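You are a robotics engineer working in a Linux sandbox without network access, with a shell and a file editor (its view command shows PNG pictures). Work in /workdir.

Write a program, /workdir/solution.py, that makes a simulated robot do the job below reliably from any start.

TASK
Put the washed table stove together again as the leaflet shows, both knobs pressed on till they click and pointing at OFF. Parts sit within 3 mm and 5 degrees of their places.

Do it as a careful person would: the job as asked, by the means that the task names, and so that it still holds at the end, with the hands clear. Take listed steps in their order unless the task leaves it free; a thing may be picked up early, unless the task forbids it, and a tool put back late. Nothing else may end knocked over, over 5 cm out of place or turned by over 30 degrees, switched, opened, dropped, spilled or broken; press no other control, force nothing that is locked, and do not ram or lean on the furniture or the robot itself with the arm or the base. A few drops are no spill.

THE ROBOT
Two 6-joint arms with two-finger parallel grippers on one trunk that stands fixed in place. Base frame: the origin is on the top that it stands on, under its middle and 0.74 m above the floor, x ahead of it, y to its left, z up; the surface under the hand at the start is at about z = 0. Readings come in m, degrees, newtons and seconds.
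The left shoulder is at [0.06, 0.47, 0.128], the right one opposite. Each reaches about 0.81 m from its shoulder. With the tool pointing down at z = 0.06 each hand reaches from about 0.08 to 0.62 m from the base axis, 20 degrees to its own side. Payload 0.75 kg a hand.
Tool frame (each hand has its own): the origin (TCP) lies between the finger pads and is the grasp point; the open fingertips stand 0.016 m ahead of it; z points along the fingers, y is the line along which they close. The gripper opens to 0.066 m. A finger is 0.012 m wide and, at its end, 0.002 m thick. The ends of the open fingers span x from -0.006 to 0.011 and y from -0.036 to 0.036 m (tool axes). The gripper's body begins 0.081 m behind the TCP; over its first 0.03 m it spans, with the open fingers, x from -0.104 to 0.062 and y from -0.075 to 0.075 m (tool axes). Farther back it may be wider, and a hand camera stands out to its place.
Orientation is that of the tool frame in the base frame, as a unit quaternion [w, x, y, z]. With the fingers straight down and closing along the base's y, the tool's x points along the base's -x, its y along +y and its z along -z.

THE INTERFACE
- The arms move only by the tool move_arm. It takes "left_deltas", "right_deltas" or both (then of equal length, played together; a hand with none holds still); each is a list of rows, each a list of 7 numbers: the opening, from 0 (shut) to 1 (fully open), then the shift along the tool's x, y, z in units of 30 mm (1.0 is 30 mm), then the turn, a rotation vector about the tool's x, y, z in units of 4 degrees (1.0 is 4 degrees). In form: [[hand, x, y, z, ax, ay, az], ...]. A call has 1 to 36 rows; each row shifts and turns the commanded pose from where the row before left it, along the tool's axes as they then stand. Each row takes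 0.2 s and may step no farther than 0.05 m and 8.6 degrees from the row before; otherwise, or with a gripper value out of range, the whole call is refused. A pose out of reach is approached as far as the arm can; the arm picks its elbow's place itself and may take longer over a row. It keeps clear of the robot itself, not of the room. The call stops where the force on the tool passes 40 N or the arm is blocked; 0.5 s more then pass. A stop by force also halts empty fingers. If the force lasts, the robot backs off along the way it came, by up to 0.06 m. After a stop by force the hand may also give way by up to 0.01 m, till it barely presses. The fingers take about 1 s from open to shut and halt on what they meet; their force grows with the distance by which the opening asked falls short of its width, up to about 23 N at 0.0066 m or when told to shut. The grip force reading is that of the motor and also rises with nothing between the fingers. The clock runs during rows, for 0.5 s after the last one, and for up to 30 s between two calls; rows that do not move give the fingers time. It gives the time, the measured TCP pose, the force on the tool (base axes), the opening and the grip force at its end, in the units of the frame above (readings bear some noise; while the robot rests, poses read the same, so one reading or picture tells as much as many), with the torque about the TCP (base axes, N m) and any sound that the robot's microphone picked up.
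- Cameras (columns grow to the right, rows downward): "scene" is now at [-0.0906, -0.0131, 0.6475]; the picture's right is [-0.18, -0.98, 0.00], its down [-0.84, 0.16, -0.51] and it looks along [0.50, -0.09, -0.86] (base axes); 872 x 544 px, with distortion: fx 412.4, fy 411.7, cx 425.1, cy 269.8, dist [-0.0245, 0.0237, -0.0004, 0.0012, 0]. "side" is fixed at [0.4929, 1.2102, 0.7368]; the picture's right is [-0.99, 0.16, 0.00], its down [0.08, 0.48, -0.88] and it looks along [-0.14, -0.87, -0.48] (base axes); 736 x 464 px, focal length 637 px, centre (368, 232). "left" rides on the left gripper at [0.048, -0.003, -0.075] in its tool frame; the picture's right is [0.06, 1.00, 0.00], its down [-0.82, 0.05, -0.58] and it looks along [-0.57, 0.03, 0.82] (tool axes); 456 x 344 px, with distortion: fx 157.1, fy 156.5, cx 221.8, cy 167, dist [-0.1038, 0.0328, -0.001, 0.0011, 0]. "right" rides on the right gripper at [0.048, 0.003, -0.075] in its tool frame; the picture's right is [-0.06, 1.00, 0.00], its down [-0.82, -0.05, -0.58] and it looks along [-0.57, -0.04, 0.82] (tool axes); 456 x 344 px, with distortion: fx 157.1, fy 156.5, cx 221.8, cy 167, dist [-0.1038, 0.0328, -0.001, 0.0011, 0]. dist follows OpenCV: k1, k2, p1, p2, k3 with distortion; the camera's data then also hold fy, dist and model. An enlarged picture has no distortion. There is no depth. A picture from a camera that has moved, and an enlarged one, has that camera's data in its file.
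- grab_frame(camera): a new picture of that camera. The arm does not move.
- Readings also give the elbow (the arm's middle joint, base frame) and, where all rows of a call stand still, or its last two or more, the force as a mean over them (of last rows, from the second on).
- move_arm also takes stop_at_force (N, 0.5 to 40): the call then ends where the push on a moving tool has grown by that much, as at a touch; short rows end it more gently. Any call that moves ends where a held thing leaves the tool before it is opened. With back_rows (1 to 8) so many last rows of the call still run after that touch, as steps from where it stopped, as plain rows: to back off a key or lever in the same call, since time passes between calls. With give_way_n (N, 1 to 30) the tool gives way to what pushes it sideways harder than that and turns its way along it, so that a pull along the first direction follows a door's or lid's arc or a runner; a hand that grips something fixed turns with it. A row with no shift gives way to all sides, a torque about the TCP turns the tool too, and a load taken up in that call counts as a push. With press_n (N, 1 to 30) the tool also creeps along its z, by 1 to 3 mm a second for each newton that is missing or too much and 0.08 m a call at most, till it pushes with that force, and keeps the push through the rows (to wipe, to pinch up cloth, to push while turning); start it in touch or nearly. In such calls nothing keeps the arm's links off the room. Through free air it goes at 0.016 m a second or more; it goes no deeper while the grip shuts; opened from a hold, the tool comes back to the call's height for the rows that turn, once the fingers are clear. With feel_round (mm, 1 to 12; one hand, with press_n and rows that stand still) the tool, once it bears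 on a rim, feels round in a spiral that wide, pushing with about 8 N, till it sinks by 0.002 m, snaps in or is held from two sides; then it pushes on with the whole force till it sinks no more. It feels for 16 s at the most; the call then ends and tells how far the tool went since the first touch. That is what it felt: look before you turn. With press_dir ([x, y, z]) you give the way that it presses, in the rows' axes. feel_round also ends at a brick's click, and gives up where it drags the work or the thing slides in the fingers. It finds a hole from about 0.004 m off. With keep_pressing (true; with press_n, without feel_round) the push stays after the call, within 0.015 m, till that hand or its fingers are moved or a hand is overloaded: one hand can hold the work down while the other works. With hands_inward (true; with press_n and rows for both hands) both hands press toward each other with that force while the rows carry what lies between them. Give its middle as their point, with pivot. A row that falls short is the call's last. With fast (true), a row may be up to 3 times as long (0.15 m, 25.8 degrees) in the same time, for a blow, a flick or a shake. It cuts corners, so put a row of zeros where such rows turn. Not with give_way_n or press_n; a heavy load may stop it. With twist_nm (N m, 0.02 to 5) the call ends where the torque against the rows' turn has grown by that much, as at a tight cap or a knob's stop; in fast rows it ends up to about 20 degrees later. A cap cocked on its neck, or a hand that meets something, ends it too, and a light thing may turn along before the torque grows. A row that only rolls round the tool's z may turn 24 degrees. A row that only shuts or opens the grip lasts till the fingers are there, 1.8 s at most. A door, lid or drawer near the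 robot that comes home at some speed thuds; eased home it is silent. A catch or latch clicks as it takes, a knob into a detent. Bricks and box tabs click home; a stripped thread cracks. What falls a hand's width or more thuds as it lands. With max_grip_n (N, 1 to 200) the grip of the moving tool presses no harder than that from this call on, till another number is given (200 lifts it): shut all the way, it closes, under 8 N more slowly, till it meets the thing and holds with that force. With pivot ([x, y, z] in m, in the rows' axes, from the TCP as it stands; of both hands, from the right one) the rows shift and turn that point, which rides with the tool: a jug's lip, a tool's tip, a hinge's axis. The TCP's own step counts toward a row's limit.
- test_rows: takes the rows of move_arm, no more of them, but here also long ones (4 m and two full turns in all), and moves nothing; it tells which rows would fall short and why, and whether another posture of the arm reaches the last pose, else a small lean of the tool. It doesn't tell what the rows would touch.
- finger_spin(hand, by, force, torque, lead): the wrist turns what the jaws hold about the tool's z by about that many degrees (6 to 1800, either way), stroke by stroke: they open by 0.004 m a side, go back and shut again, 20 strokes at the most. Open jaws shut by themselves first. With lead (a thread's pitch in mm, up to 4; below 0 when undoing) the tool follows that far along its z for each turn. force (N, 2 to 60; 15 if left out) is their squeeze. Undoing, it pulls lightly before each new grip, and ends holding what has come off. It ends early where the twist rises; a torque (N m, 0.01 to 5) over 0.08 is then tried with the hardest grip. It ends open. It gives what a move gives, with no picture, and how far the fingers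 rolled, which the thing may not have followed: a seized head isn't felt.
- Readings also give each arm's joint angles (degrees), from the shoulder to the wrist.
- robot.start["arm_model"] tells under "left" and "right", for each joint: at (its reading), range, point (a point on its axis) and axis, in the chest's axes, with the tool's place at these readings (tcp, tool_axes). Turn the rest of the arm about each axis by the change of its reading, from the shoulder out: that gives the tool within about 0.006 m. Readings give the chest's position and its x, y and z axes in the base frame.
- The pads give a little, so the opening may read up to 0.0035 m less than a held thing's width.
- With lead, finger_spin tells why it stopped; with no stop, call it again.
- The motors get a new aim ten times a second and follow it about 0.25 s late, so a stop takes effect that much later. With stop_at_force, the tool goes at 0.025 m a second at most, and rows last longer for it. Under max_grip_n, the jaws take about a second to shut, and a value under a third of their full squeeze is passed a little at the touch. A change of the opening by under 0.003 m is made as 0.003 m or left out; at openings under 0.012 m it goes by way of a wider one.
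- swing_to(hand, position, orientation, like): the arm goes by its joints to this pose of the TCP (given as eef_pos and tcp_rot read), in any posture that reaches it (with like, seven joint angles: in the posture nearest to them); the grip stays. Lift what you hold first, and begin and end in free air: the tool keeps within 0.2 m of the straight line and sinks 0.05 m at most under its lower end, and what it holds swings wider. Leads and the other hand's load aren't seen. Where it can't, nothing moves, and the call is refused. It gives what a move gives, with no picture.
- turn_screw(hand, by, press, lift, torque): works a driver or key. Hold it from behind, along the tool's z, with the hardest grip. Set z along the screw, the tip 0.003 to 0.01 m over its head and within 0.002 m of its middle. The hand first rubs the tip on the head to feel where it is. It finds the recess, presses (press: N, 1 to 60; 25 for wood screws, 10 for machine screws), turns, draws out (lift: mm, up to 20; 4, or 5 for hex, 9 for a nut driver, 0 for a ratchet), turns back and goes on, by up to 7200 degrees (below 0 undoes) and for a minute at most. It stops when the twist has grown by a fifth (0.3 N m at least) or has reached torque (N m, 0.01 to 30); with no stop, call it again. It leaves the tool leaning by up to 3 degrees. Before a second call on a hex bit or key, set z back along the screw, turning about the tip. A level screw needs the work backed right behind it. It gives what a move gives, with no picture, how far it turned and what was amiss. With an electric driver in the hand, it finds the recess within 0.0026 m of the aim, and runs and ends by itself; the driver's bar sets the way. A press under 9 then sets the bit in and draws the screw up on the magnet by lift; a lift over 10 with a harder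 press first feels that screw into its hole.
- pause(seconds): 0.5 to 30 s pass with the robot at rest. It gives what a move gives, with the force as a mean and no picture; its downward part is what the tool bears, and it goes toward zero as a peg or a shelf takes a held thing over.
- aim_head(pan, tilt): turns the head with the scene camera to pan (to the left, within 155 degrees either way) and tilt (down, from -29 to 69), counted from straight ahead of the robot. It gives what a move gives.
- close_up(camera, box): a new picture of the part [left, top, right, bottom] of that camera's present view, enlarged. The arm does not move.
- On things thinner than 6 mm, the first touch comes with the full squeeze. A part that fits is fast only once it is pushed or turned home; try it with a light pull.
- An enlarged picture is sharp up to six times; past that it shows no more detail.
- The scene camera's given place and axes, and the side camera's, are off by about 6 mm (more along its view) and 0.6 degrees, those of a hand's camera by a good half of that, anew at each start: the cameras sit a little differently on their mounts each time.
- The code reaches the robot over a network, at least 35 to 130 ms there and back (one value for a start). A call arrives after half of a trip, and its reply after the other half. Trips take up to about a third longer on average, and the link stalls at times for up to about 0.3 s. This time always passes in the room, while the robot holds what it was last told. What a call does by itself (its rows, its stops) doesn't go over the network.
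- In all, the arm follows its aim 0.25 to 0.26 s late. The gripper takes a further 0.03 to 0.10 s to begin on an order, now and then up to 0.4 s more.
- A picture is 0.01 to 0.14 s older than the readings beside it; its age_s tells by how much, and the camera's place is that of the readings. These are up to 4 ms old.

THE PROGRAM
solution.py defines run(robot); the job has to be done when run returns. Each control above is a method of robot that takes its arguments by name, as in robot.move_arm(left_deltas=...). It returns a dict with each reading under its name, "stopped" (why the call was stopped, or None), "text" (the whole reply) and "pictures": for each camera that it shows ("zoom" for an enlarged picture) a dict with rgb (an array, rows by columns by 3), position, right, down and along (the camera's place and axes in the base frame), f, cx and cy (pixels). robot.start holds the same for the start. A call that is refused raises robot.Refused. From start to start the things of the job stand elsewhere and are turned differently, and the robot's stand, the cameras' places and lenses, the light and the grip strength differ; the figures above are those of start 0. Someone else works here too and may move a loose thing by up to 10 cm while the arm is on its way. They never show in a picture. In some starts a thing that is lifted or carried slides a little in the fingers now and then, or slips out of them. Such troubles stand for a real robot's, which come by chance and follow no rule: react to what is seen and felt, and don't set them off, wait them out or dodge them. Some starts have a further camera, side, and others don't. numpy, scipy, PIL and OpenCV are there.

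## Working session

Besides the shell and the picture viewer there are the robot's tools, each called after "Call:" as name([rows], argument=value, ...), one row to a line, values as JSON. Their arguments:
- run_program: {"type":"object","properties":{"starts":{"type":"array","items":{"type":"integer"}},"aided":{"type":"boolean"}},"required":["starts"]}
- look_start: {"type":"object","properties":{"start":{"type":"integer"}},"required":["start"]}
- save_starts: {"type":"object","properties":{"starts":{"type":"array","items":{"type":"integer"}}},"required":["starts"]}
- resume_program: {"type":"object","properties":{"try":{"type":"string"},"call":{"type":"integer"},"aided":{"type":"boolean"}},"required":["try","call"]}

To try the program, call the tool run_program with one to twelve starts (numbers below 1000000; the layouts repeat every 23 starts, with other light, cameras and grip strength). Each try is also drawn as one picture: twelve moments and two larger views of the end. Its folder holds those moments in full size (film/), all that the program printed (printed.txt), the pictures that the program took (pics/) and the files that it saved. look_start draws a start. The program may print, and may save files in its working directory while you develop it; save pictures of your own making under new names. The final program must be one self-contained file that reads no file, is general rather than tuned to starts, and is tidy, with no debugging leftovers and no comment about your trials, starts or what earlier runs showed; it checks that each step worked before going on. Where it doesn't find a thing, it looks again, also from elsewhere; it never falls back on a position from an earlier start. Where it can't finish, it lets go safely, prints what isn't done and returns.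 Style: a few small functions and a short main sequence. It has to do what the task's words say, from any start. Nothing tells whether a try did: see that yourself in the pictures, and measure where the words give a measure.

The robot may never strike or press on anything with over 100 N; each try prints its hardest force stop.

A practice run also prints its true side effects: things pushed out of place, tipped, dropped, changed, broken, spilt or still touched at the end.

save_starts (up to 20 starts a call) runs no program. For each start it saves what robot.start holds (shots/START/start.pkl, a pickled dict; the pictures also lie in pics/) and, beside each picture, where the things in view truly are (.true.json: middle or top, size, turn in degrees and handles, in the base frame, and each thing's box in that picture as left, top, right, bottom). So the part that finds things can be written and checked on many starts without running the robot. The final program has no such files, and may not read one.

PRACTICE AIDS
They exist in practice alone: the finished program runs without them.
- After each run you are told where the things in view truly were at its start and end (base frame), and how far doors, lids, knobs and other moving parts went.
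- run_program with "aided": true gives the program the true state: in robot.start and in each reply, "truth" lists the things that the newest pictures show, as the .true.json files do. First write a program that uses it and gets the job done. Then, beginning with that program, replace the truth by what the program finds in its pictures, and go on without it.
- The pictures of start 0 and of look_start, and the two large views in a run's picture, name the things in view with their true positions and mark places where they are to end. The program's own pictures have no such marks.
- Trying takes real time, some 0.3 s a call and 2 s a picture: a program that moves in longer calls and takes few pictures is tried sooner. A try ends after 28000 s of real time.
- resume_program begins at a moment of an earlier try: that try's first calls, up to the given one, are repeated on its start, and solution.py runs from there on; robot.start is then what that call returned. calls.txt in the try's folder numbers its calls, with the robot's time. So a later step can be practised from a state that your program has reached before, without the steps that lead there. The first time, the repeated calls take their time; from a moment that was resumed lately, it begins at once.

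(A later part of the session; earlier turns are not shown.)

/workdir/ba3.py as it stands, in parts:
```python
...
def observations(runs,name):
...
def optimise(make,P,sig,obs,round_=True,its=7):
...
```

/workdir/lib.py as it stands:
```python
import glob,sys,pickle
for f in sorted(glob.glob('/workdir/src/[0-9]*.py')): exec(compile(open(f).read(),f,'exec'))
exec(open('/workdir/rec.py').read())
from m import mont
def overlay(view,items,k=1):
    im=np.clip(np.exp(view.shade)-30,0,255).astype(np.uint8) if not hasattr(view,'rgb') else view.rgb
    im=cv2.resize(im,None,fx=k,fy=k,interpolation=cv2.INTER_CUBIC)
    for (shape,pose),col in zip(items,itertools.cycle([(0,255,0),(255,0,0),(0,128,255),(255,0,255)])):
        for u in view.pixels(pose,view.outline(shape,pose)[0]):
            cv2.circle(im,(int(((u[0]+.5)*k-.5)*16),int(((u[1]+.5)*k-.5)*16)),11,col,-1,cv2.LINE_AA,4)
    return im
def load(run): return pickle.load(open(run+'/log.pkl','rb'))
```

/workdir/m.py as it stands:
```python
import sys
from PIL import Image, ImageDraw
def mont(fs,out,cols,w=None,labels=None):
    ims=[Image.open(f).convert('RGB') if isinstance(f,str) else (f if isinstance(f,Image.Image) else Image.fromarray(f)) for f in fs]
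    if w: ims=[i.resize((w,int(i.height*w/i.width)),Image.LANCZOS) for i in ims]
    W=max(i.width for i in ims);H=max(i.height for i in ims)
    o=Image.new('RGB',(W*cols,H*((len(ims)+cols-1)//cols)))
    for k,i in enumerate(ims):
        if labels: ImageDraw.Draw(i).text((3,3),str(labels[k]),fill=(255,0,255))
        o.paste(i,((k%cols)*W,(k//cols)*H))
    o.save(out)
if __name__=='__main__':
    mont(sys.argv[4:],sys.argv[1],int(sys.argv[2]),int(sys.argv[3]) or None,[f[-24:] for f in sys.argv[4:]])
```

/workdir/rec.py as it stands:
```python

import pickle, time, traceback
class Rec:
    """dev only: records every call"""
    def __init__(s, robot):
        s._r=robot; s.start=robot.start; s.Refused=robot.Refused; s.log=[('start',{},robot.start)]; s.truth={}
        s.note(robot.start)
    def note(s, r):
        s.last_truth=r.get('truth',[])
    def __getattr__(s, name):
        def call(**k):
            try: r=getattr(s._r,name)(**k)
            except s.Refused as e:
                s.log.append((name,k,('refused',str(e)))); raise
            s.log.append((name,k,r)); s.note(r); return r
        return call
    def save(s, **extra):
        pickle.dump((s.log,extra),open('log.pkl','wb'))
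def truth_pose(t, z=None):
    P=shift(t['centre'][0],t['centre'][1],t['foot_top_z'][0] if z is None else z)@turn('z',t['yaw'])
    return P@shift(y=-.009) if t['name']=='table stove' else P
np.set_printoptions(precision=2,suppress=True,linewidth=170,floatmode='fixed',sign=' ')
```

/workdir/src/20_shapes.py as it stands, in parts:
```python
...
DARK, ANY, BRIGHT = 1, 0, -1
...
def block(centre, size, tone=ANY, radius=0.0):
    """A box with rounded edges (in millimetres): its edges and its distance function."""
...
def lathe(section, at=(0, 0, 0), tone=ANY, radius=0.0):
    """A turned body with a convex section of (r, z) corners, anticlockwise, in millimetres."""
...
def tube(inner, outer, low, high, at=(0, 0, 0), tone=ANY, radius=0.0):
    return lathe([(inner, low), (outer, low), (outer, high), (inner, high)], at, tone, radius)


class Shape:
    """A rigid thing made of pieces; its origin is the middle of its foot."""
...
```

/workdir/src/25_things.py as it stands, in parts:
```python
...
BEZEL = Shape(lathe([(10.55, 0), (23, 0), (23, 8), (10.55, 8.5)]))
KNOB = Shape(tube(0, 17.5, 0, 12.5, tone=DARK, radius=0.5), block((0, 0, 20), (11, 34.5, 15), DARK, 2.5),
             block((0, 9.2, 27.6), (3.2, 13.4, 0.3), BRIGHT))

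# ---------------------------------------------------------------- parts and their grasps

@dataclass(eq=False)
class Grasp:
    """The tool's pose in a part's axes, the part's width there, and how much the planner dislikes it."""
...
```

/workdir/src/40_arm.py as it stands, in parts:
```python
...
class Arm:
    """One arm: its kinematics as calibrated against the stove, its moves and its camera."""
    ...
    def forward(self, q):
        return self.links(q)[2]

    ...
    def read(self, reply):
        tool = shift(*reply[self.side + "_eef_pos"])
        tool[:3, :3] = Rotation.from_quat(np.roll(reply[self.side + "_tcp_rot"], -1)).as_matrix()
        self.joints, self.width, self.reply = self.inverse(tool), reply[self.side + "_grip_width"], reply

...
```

View /workdir/start0/pics/000_scene.png

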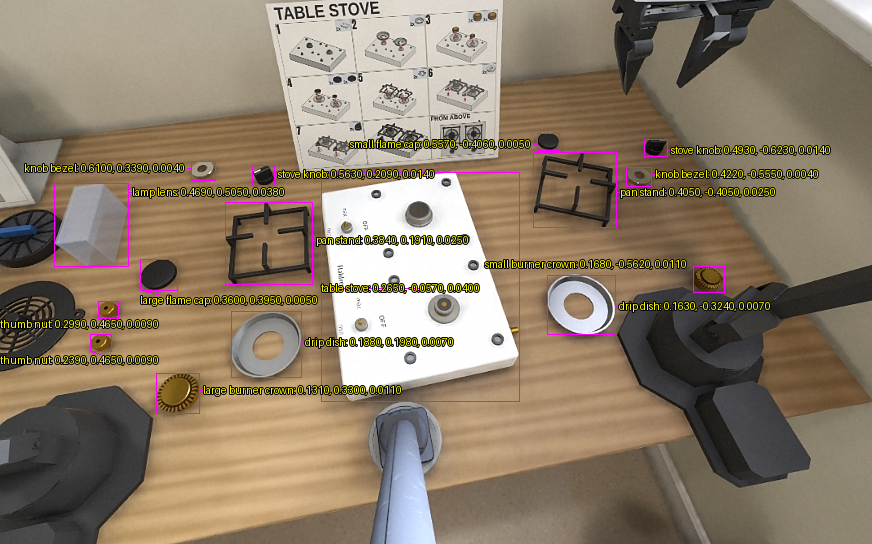

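```bash
cd /workdir; python3 - <<'E'
import re
s=open('src/25_things.py').read()
old=s[s.index('KNOB = Shape('):s.index('\n\n\n# ---------------------------------------------------------------- parts')]
new='''KNOB = Shape(tube(0, 18.1, 0, 11, tone=DARK, radius=0.3), tube(0, 18.04, 11, 11.1),
             block((0, 0, 17.35), (11.3, 34.6, 20.7), DARK, 3), block((0, 8.05, 27.8), (3.24, 13.3, 0.3), BRIGHT))'''
open('src/25_things.py','w').write(s.replace(old,new))
E
cat > a24.py <<'E'
exec(open('ba3.py').read())
runs=['runs/009_start2','runs/013_start3','runs/013_start17']
import os
ims=[]
for name in ('large burner crown','small burner crown','large flame cap'):
    log,e=load(runs[0])
    ns=[f[0] for f in e['fits'] if f[1]==name]
    print(name,ns)
    for n in (ns[1],ns[2],ns[-1]): ims.append(log[n][2]['pictures']['zoom']['rgb'])
mont(ims,'v/a.png',3,608)
E
python3 a24.py
```

```text
large burner crown [81, 83, 89, 93, 95, 103]
small burner crown [109, 111, 117, 121, 123, 130]
large flame cap [136, 138, 144, 148, 150, 158]
```

View /workdir/v/a.png

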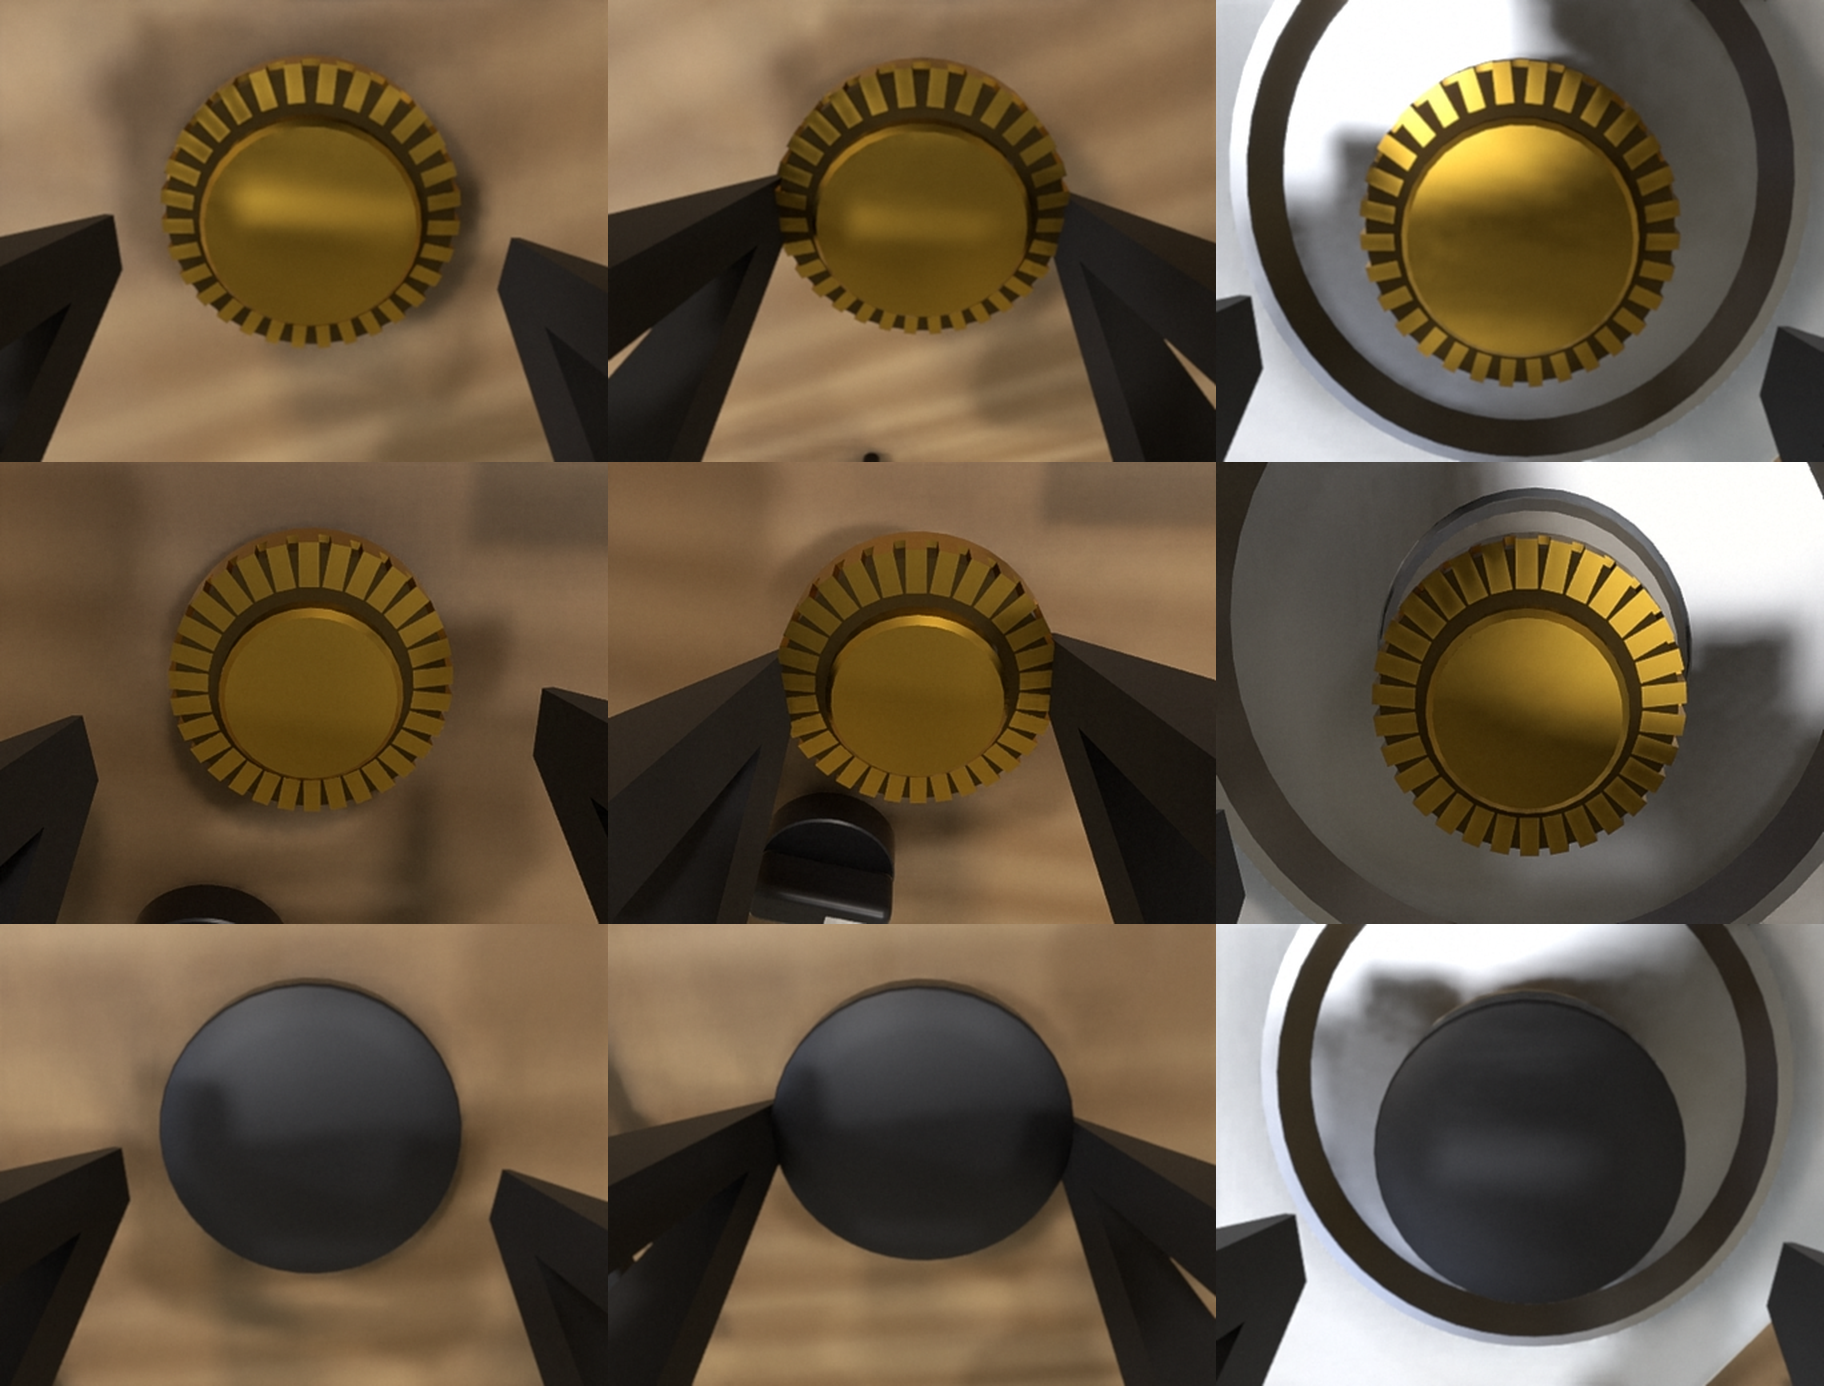

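```bash
cd /workdir; cat > a25.py <<'E'
exec(open('lib.py').read())
for run in ['runs/013_start3']:
    log,e=load(run)
    for t in e['track'][10:48]:
        n=t['n']; rep=log[n][2]; ja=np.delete(rep[t['side']+'_joint angles'],2)
        print(n,t['side'][0],len(t['path']),'dq',np.round(t['goal']-t['q0'],1),'cmd-q',t['cmd']-t['q'],'q-read',t['q']-ja)
E
python3 a25.py
```

```text
28 r 11 dq [ -2.40   3.70  43.20  -9.50 -35.10 -50.60] cmd-q [-0.09  0.09  0.07 -0.22  0.09  0.13] q-read [-0.06 -0.11  0.12  0.13 -0.14  0.08]
30 r 7 dq [ -3.30   7.40  13.70  -2.10 -20.90   1.20] cmd-q [ 0.02  0.13  0.05 -0.33 -0.18  0.30] q-read [-0.07  0.00  0.07 -0.03 -0.05  0.06]
32 r 2 dq [-0.40  1.20  1.00 -0.60 -2.10  0.20] cmd-q [ 0.11 -0.02 -0.00 -0.12 -0.24  0.32] q-read [-0.02 -0.19  0.12  0.02 -0.04  0.18]
33 r 2 dq [-0.20  0.80  0.70 -0.10 -1.70  0.20] cmd-q [-0.07 -0.16  0.36 -0.08 -0.55  0.22] q-read [-0.04 -0.08  0.05  0.07 -0.07  0.00]
34 r 2 dq [-0.40  0.50  0.90 -0.20 -1.50  0.00] cmd-q [-0.40 -0.11  0.19  0.01 -0.54 -0.04] q-read [-0.00 -0.09  0.09  0.09 -0.08 -0.10]
36 r 5 dq [ 0.00 -6.60 -3.30  1.30  9.60 -2.40] cmd-q [-0.07 -0.70 -0.77  0.13  0.10  0.26] q-read [-0.03 -0.17  0.16 -0.01 -0.14 -0.06]
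38 r 5 dq [  4.20  -3.10 -13.50   2.10  16.90   1.10] cmd-q [ 0.25 -0.76 -0.98 -0.09  0.21  0.53] q-read [-0.01 -0.07  0.14  0.06 -0.06 -0.04]
39 r 15 dq [ 56.00  38.40 -51.20  10.10  14.60  41.10] cmd-q [-0.12 -0.23 -0.79  0.09 -0.07  0.21] q-read [ 0.01 -0.07 -0.01  0.02  0.05  0.00]
40 r 2 dq [-0.10 -2.30  5.90  0.00 -4.00  0.20] cmd-q [-0.37 -1.88  0.18  0.18 -0.42  0.11] q-read [ 0.02 -0.05  0.14 -0.04 -0.03  0.06]
42 r 2 dq [ 0.10  0.40  2.00 -0.10 -2.10 -0.10] cmd-q [-0.17 -0.30  0.19  0.01 -0.58 -0.06] q-read [-0.01 -0.09  0.09  0.02 -0.03  0.14]
44 r 1 dq [-0.10  0.70 -0.30  0.50  0.30 -0.70] cmd-q [-0.26 -0.29 -0.62  0.28  0.01 -0.16] q-read [-0.04 -0.12  0.14 -0.00 -0.07  0.02]
45 r 1 dq [-0.10  0.10 -0.20  0.30 -0.00  0.00] cmd-q [-0.23 -0.32 -0.68  0.36 -0.14  0.10] q-read [ 0.04 -0.09  0.01 -0.02  0.06  0.10]
46 r 1 dq [ 0.00  0.00  0.10  0.10 -0.40  0.30] cmd-q [-0.14 -0.22 -0.24  0.15 -0.20  0.31] q-read [ 0.07 -0.14  0.14 -0.12 -0.12  0.01]
47 r 1 dq [ 0.10  0.20  0.20 -0.20  0.00  0.00] cmd-q [ 0.16 -0.13 -0.13 -0.05 -0.16  0.17] q-read [-0.03 -0.14  0.19  0.01 -0.15  0.10]
48 r 12 dq [ 0.10  1.40  2.40 -0.00 -3.50 -0.20] cmd-q [ 0.08 -0.26 -0.03  0.06 -0.27  0.08] q-read [-0.06 -0.08  0.16 -0.04 -0.19 -0.03]
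50 r 7 dq [ -0.10   0.10 -10.60  -0.00  10.60   0.10] cmd-q [-0.05  0.12 -1.37  0.02  0.50  0.17] q-read [-0.00 -0.14  0.20  0.02 -0.16  0.01]
52 r 1 dq [-0.30  0.10 -0.60  0.10  0.10 -0.00] cmd-q [-0.44 -0.41 -0.66  0.29 -0.14 -0.06] q-read [ 0.02 -0.13  0.14  0.03 -0.00  0.19]
53 r 16 dq [-53.60 -43.30   9.50  -1.00  18.90   9.90] cmd-q [-0.10 -0.87  0.08  0.09  0.13  0.24] q-read [-0.04 -0.08  0.08 -0.01 -0.05  0.15]
55 l 8 dq [  7.40   0.70  44.80   0.20 -45.30  15.50] cmd-q [ 0.25 -0.08 -0.51 -0.04  0.20  0.34] q-read [-10.00  -0.10   0.06  -3.41  -0.09   7.09]
57 l 7 dq [ -0.10  11.20   9.10   0.10 -19.40  -0.10] cmd-q [-0.14 -0.21  0.07  0.18 -0.21 -0.30] q-read [-9.45 -0.10  0.07 -3.58 -0.09  8.26]
59 l 3 dq [-0.40  0.60  1.70  0.10 -2.60 -0.50] cmd-q [-0.21  0.02 -0.17  0.20 -0.00 -0.19] q-read [-10.53  -0.15   0.13  -3.31  -0.17   6.45]
60 l 2 dq [ 0.10  1.30  0.30  0.00 -1.40  0.30] cmd-q [-0.02  0.14 -0.18  0.25 -0.04 -0.07] q-read [-10.18  -0.04   0.02  -3.35   0.05   7.06]
61 l 2 dq [-0.00  0.90  0.40  0.10 -1.20 -0.00] cmd-q [ 0.01 -0.13  0.08  0.19 -0.19 -0.00] q-read [-10.23  -0.15   0.01  -3.23  -0.00   7.06]
63 l 5 dq [-0.00 -6.00 -3.30  0.00  9.40 -0.00] cmd-q [ 0.04 -0.85 -1.08 -0.07  0.54  0.50] q-read [-10.21  -0.14   0.19  -2.85  -0.12   6.48]
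65 l 4 dq [ 0.00 -7.70 -8.90 -0.20 15.90  0.30] cmd-q [ 0.20 -0.99 -0.87 -0.40  0.08  0.69] q-read [-10.46  -0.10   0.07  -2.76  -0.09   6.73]
66 l 14 dq [-61.60  26.00 -30.60  -0.30   4.10   2.50] cmd-q [-0.01 -0.34 -0.87 -0.06  0.07  0.30] q-read [-133.98   -0.10    0.05   -3.26   -0.06   11.22]
67 l 1 dq [ 0.10  0.40  1.50  0.00 -2.30  0.20] cmd-q [ 0.14 -0.25 -0.15 -0.04 -0.23  0.17] q-read [-133.75   -0.11    0.22   -3.26   -0.14   11.87]
69 l 2 dq [ 0.00  0.60  2.50 -0.20 -3.10  0.00] cmd-q [ 0.16 -0.33 -0.03 -0.19 -0.27  0.22] q-read [-133.72   -0.05    0.08   -3.28   -0.06   11.93]
71 l 1 dq [-0.30 -0.60  1.10  0.60 -1.50 -0.40] cmd-q [-0.29 -1.71  0.14  0.32 -0.59 -0.24] q-read [-133.75   -0.13    0.04   -2.99   -0.00   11.75]
72 l 1 dq [-0.30 -0.10  0.30  0.40 -0.60 -0.30] cmd-q [-0.24 -1.64  0.10  0.20 -0.45  0.01] q-read [-134.26   -0.10    0.12   -2.01   -0.15   10.59]
73 l 1 dq [ 0.10  0.20  0.10 -0.10 -0.10  0.30] cmd-q [-0.22 -0.32 -0.10 -0.03 -0.09  0.11] q-read [-134.32   -0.09    0.16   -2.06   -0.05   11.10]
74 l 12 dq [ 0.00  1.90  2.20 -0.10 -3.80 -0.10] cmd-q [-0.08 -0.50  0.32 -0.19 -0.47  0.26] q-read [-134.44   -0.08    0.02   -1.96    0.04   10.85]
76 l 7 dq [-0.10 -3.70 -5.90 -0.00  9.60  0.00] cmd-q [ 0.09 -1.57 -0.87 -0.15  0.25  0.45] q-read [-135.38   -0.05    0.19   -1.68   -0.15   10.35]
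78 l 1 dq [ 0.50 -0.30  0.20 -0.30 -0.40  0.40] cmd-q [ 0.28 -1.75 -0.14 -0.17 -0.47  0.66] q-read [-134.37   -0.07    0.09   -2.32   -0.00   10.71]
79 l 15 dq [ 55.00 -26.00 -14.80  -0.60  41.60 -16.90] cmd-q [ 0.34 -0.71 -1.08 -0.12  0.40  0.34] q-read [-24.81  -0.10   0.16  -3.33  -0.11 -23.87]
81 r 11 dq [-13.00  27.40  13.90   0.10 -41.20 -28.90] cmd-q [ 0.16 -0.18 -0.69 -0.26 -0.44  0.21] q-read [-0.04 -0.09  0.15  0.04 -0.08 -0.03]
83 r 6 dq [ -0.10   5.50   8.10   0.90 -13.90  -1.30] cmd-q [ 0.11 -0.11 -0.01 -0.04 -0.20  0.35] q-read [-0.05 -0.11  0.07  0.01 -0.00 -0.02]
85 r 3 dq [-0.10  1.50  0.00 -0.00 -0.00  0.40] cmd-q [-0.02 -0.19 -0.10 -0.18 -0.08  0.40] q-read [ 0.06 -0.05  0.07  0.03 -0.03  0.01]
```

```bash
cd /workdir; cat > a25.py <<'E'
exec(open('lib.py').read())
class R: pass
r=R(); r.start=pickle.load(open('shots/3/start.pkl','rb')); A={s:Arm(r,s) for s in('left','right')}
for run in ['runs/013_start3','runs/013_start17']:
  log,e=load(run)
  for side in A:
    T=[t for t in e['track'] if t['side']==side and t['free'] and np.abs(t['cmd']-t['q']).max()<2.5]
    r_=np.array([t['cmd']-t['q'] for t in T]); way=np.array([t['way'] for t in T]); dq=np.array([t['q']-t['q0'] for t in T])
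    reach=np.array([norm(A[side].forward(t['q'])[:2,3]-A[side].shoulder[:2]) for t in T])
    last=np.array([t['path'][-1]-(t['path'][-2] if len(t['path'])>1 else t['q0']) for t in T])
    print(run,side,len(T))
    for j in range(6):
        ok=(dq[:,j]*way[:,j]>.15)
        X=np.c_[np.ones(len(T)),way[:,j],last[:,j].clip(-2,2),reach-.4,(reach-.4)*way[:,j]]
        c=np.linalg.lstsq(X[ok],r_[ok,j],rcond=None)[0]; res=r_[:,j]-X@c
        both=ok[1:]&ok[:-1]
        print('  ',j,ok.sum(),c,'sd %.2f'%res[ok].std(),'ac %.2f'%np.corrcoef(res[1:][both],res[:-1][both])[0,1])
E
python3 a25.py
```

```text
runs/013_start3 left 36
   0 21 [ 0.04  0.11  0.02 -0.34 -0.09] sd 0.13 ac 0.44
   1 28 [-0.90  0.65 -0.03 -2.64  1.61] sd 0.15 ac 0.68
   2 33 [-0.57  0.43 -0.01 -0.78  0.13] sd 0.24 ac 0.30
   3 15 [ 0.01  0.07  0.17  0.63  0.97] sd 0.08 ac 0.24
   4 34 [ 0.06  0.15  0.05  0.25  0.34] sd 0.18 ac 0.20
   5 27 [ 0.17  0.03 -0.00  0.08  0.00] sd 0.20 ac 0.34
runs/013_start3 right 34
   0 17 [-0.03  0.11 -0.04 -0.61 -0.30] sd 0.13 ac 0.26
   1 25 [-0.83  0.64  0.07 -2.52  1.74] sd 0.13 ac 0.50
   2 26 [-0.51  0.39  0.03 -1.00  0.01] sd 0.22 ac 0.26
   3 19 [ 0.04  0.07  0.09  0.50  0.17] sd 0.13 ac 0.10
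   4 28 [-0.09  0.18  0.04  0.17  0.13] sd 0.19 ac 0.21
   5 25 [ 0.06  0.10  0.04 -1.16  0.36] sd 0.16 ac 0.64
runs/013_start17 left 37
   0 26 [ 0.07  0.12  0.10  0.44  0.78] sd 0.18 ac 0.06
   1 32 [-0.85  0.59  0.12 -3.15  1.67] sd 0.20 ac 0.25
   2 32 [-0.46  0.09  0.22 -0.06  2.35] sd 0.26 ac -0.02
   3 23 [ 0.00  0.05  0.13  0.45  0.09] sd 0.13 ac -0.06
   4 34 [ 0.04  0.05  0.09 -1.22  1.47] sd 0.23 ac 0.04
   5 29 [ 0.01 -0.06  0.13  0.93  0.20] sd 0.25 ac 0.61
runs/013_start17 right 36
   0 22 [-0.02  0.08 -0.03 -0.03 -0.11] sd 0.24 ac 0.30
   1 30 [-0.84  0.77 -0.07 -1.80  2.23] sd 0.30 ac 0.64
   2 30 [-0.69  0.47  0.08 -2.02  1.29] sd 0.35 ac 0.33
   3 15 [-0.05 -0.05  0.33  0.38  0.26] sd 0.11 ac 0.22
   4 32 [ 0.15  0.31  0.12  1.70  1.31] sd 0.46 ac 0.43
   5 28 [-0.07 -0.03  0.11 -0.83  1.37] sd 0.21 ac 0.14
```

```bash
cd /workdir; cat > a24.py <<'E'
exec(open('ba3.py').read())
runs=['runs/009_start2']
def crown(r,ri,ht,rbase,hb,rboss,ch,H):
    boss=[(0,ht-3),(rboss,ht-3),(rboss,H-ch),(rboss-ch,H),(0,H)]
    return Shape(tube(0,rbase,0,hb),tube(ri,r,hb,ht),lathe(boss))
ims=[]
for name,r in (('large burner crown',28.5),('small burner crown',21.5)):
    obs=observations(runs,name)
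    s,p=optimise(crown,dict(r=r,ri=r-7,ht=17,rbase=r-1,hb=12,rboss=r-8,ch=1,H=22),dict(H=.1,ch=.3),obs)
    ims+=[overlay(obs[i][0],[(s,p[i])],2) for i in (1,2,5)]
def cap(r,h,rad,mid):
    return Shape(lathe([(0,0),(r,0),(r,h),(r/2,mid),(0,10)],tone=DARK,radius=rad))
for name,r in (('large flame cap',30),('small flame cap',23)):
    obs=observations(runs,name)
    s,p=optimise(cap,dict(r=r,h=7,rad=1,mid=9.2),dict(rad=.3,mid=.2),obs)
    if r==30: ims+=[overlay(obs[i][0],[(s,p[i])],2) for i in (1,2,5)]
mont(ims,'v/a.png',3,608)
E
python3 a24.py
```

```text
{'r': '29.06±0.11', 'ri': '22.59±0.11', 'ht': '16.04±0.31', 'rbase': '27.75±0.19', 'hb': '11.38±0.69', 'rboss': '20.95±0.09', 'ch': '0.87±0.09', 'H': '22.02±0.10'}
 shares [ 0.61  0.55  0.48  0.62  0.52  0.56]
 dz [ 0.07 -0.61 -1.67 -0.81 -0.84  0.71]
 tilt [ 0.01  0.15  2.37  1.86  4.94  0.24]
{'r': '22.13±0.08', 'ri': '15.23±0.11', 'ht': '17.45±0.25', 'rbase': '20.96±0.16', 'hb': '10.83±0.65', 'rboss': '14.03±0.06', 'ch': '1.03±0.06', 'H': '22.01±0.10'}
 shares [ 0.59  0.60  0.46  0.59  0.59  0.64]
 dz [ 0.22  0.62 -1.06 -1.88 -1.86 -0.63]
 tilt [ 0.22  0.14  4.69  0.62  0.19  0.12]
{'r': '30.06±0.21', 'h': '7.22±0.79', 'rad': '0.97±0.29', 'mid': '9.20±0.20'}
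 shares [ 0.98  0.95  0.93  0.88  0.83  0.69]
 dz [-0.17 -0.04  0.18  0.40  0.33  0.20]
 tilt [ 0.01  0.07  0.27  2.89  1.05  0.03]
{'r': '23.12±0.16', 'h': '7.99±0.73', 'rad': '0.90±0.29', 'mid': '9.20±0.20'}
 shares [ 0.94  0.88  0.82  0.65  0.73  0.80]
 dz [-0.02  0.46 -0.96 -0.35 -1.07 -0.39]
 tilt [ 0.04  0.13  0.62  4.22  0.92  0.04]
```

View /workdir/v/a.png

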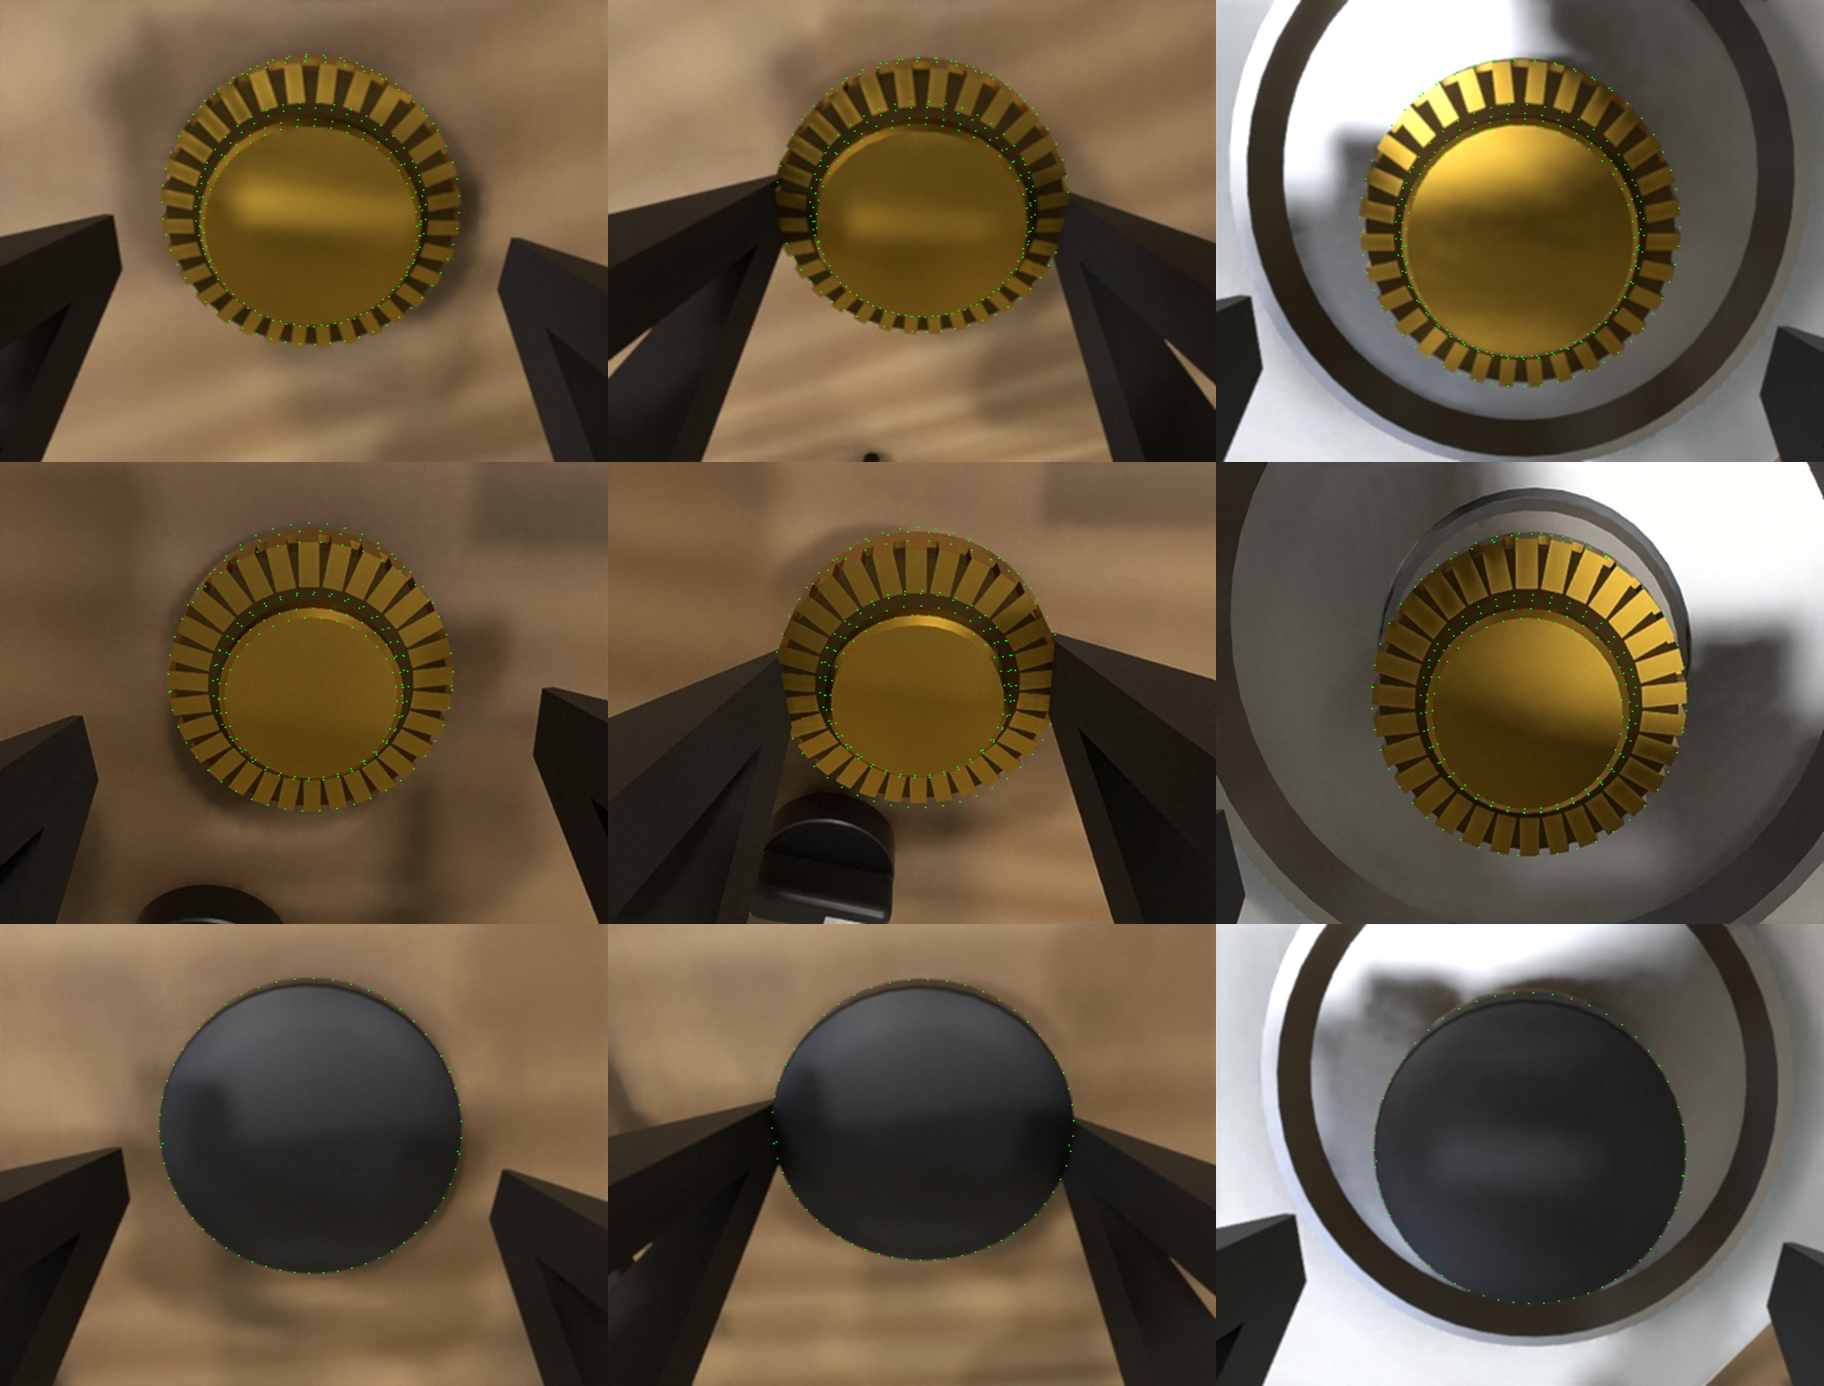

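```bash
cd /workdir; cat > a24.py <<'E'
exec(open('ba3.py').read())
runs=['runs/009_start2']
def crown(r,ri,ht,rbase,rboss,H):
    return Shape(lathe([(0,0),(rbase,0),(r,ht),(0,ht)]),lathe([(0,ht-.2),(ri,ht+.1),(0,ht+.2)],tone=DARK),lathe([(0,15),(rboss,H),(0,22)],tone=BRIGHT))
ims=[]
for name,r in (('large burner crown',29),('small burner crown',22)):
    obs=observations(runs,name)
    s,p=optimise(crown,dict(r=r,ri=r-6.6,ht=17,rbase=r-2.5,rboss=r-8,H=21),dict(H=.2),obs)
    ims+=[overlay(obs[i][0],[(s,p[i])],2) for i in (1,2,5)]
def bezel(r,h,ri,hi,rf):
    return Shape(lathe([(ri,0),(rf,0),(r,h),(ri,hi)]))
obs=observations(['runs/013_start3','runs/013_start17'],'knob bezel')
s,p=optimise(bezel,dict(r=22.5,h=7,ri=10.6,hi=8,rf=23),dict(hi=.2),obs)
ims+=[overlay(obs[i][0],[(s,p[i])],2) for i in (1,2,5)]
mont(ims,'v/a.png',3,608)
E
python3 a24.py
```

```text
{'r': '28.87±0.12', 'ri': '22.83±0.10', 'ht': '17.59±0.35', 'rbase': '26.19±0.41', 'rboss': '20.90±0.09', 'H': '20.97±0.20'}
 shares [ 0.68  0.71  0.54  0.60  0.65  0.75]
 dz [-0.16 -0.33 -0.96 -0.88 -0.17  0.40]
 tilt [ 0.01  0.02  0.76  0.78  1.14  0.05]
{'r': '22.07±0.09', 'ri': '15.96±0.07', 'ht': '17.71±0.30', 'rbase': '20.13±0.21', 'rboss': '14.01±0.06', 'H': '21.00±0.19'}
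 shares [ 0.86  0.81  0.67  0.75  0.78  0.90]
 dz [ 0.36  0.58 -1.80 -1.41 -0.88 -0.61]
 tilt [ 0.03  0.02  0.21  4.74  5.67  0.10]
{'r': '22.53±0.05', 'h': '8.64±0.18', 'ri': '10.51±0.03', 'hi': '8.29±0.15', 'rf': '23.04±0.07'}
 shares [ 0.78  0.87  0.74  0.86  0.86  0.70  0.81  0.92  0.78  0.76  0.77  0.33  0.82  0.87  0.86  0.73  0.85  0.74  0.84  0.85  0.83  0.79  0.83  0.74]
 dz [ 0.40  0.32  0.45  1.23  1.35 -0.29 -0.66 -0.50  0.01  0.12 -0.07 -0.26 -0.13  0.99 -0.04  0.40  0.14 -0.19 -0.26  0.38  1.13  0.47 -0.15  0.38]
 tilt [ 0.02  0.15  1.75  0.22  0.92  0.07  0.13  0.24  0.98  0.49  0.56  0.04  0.01  0.05  0.70  0.35  1.25  0.17  0.04  0.07  1.26  0.68  1.30  0.13]
```

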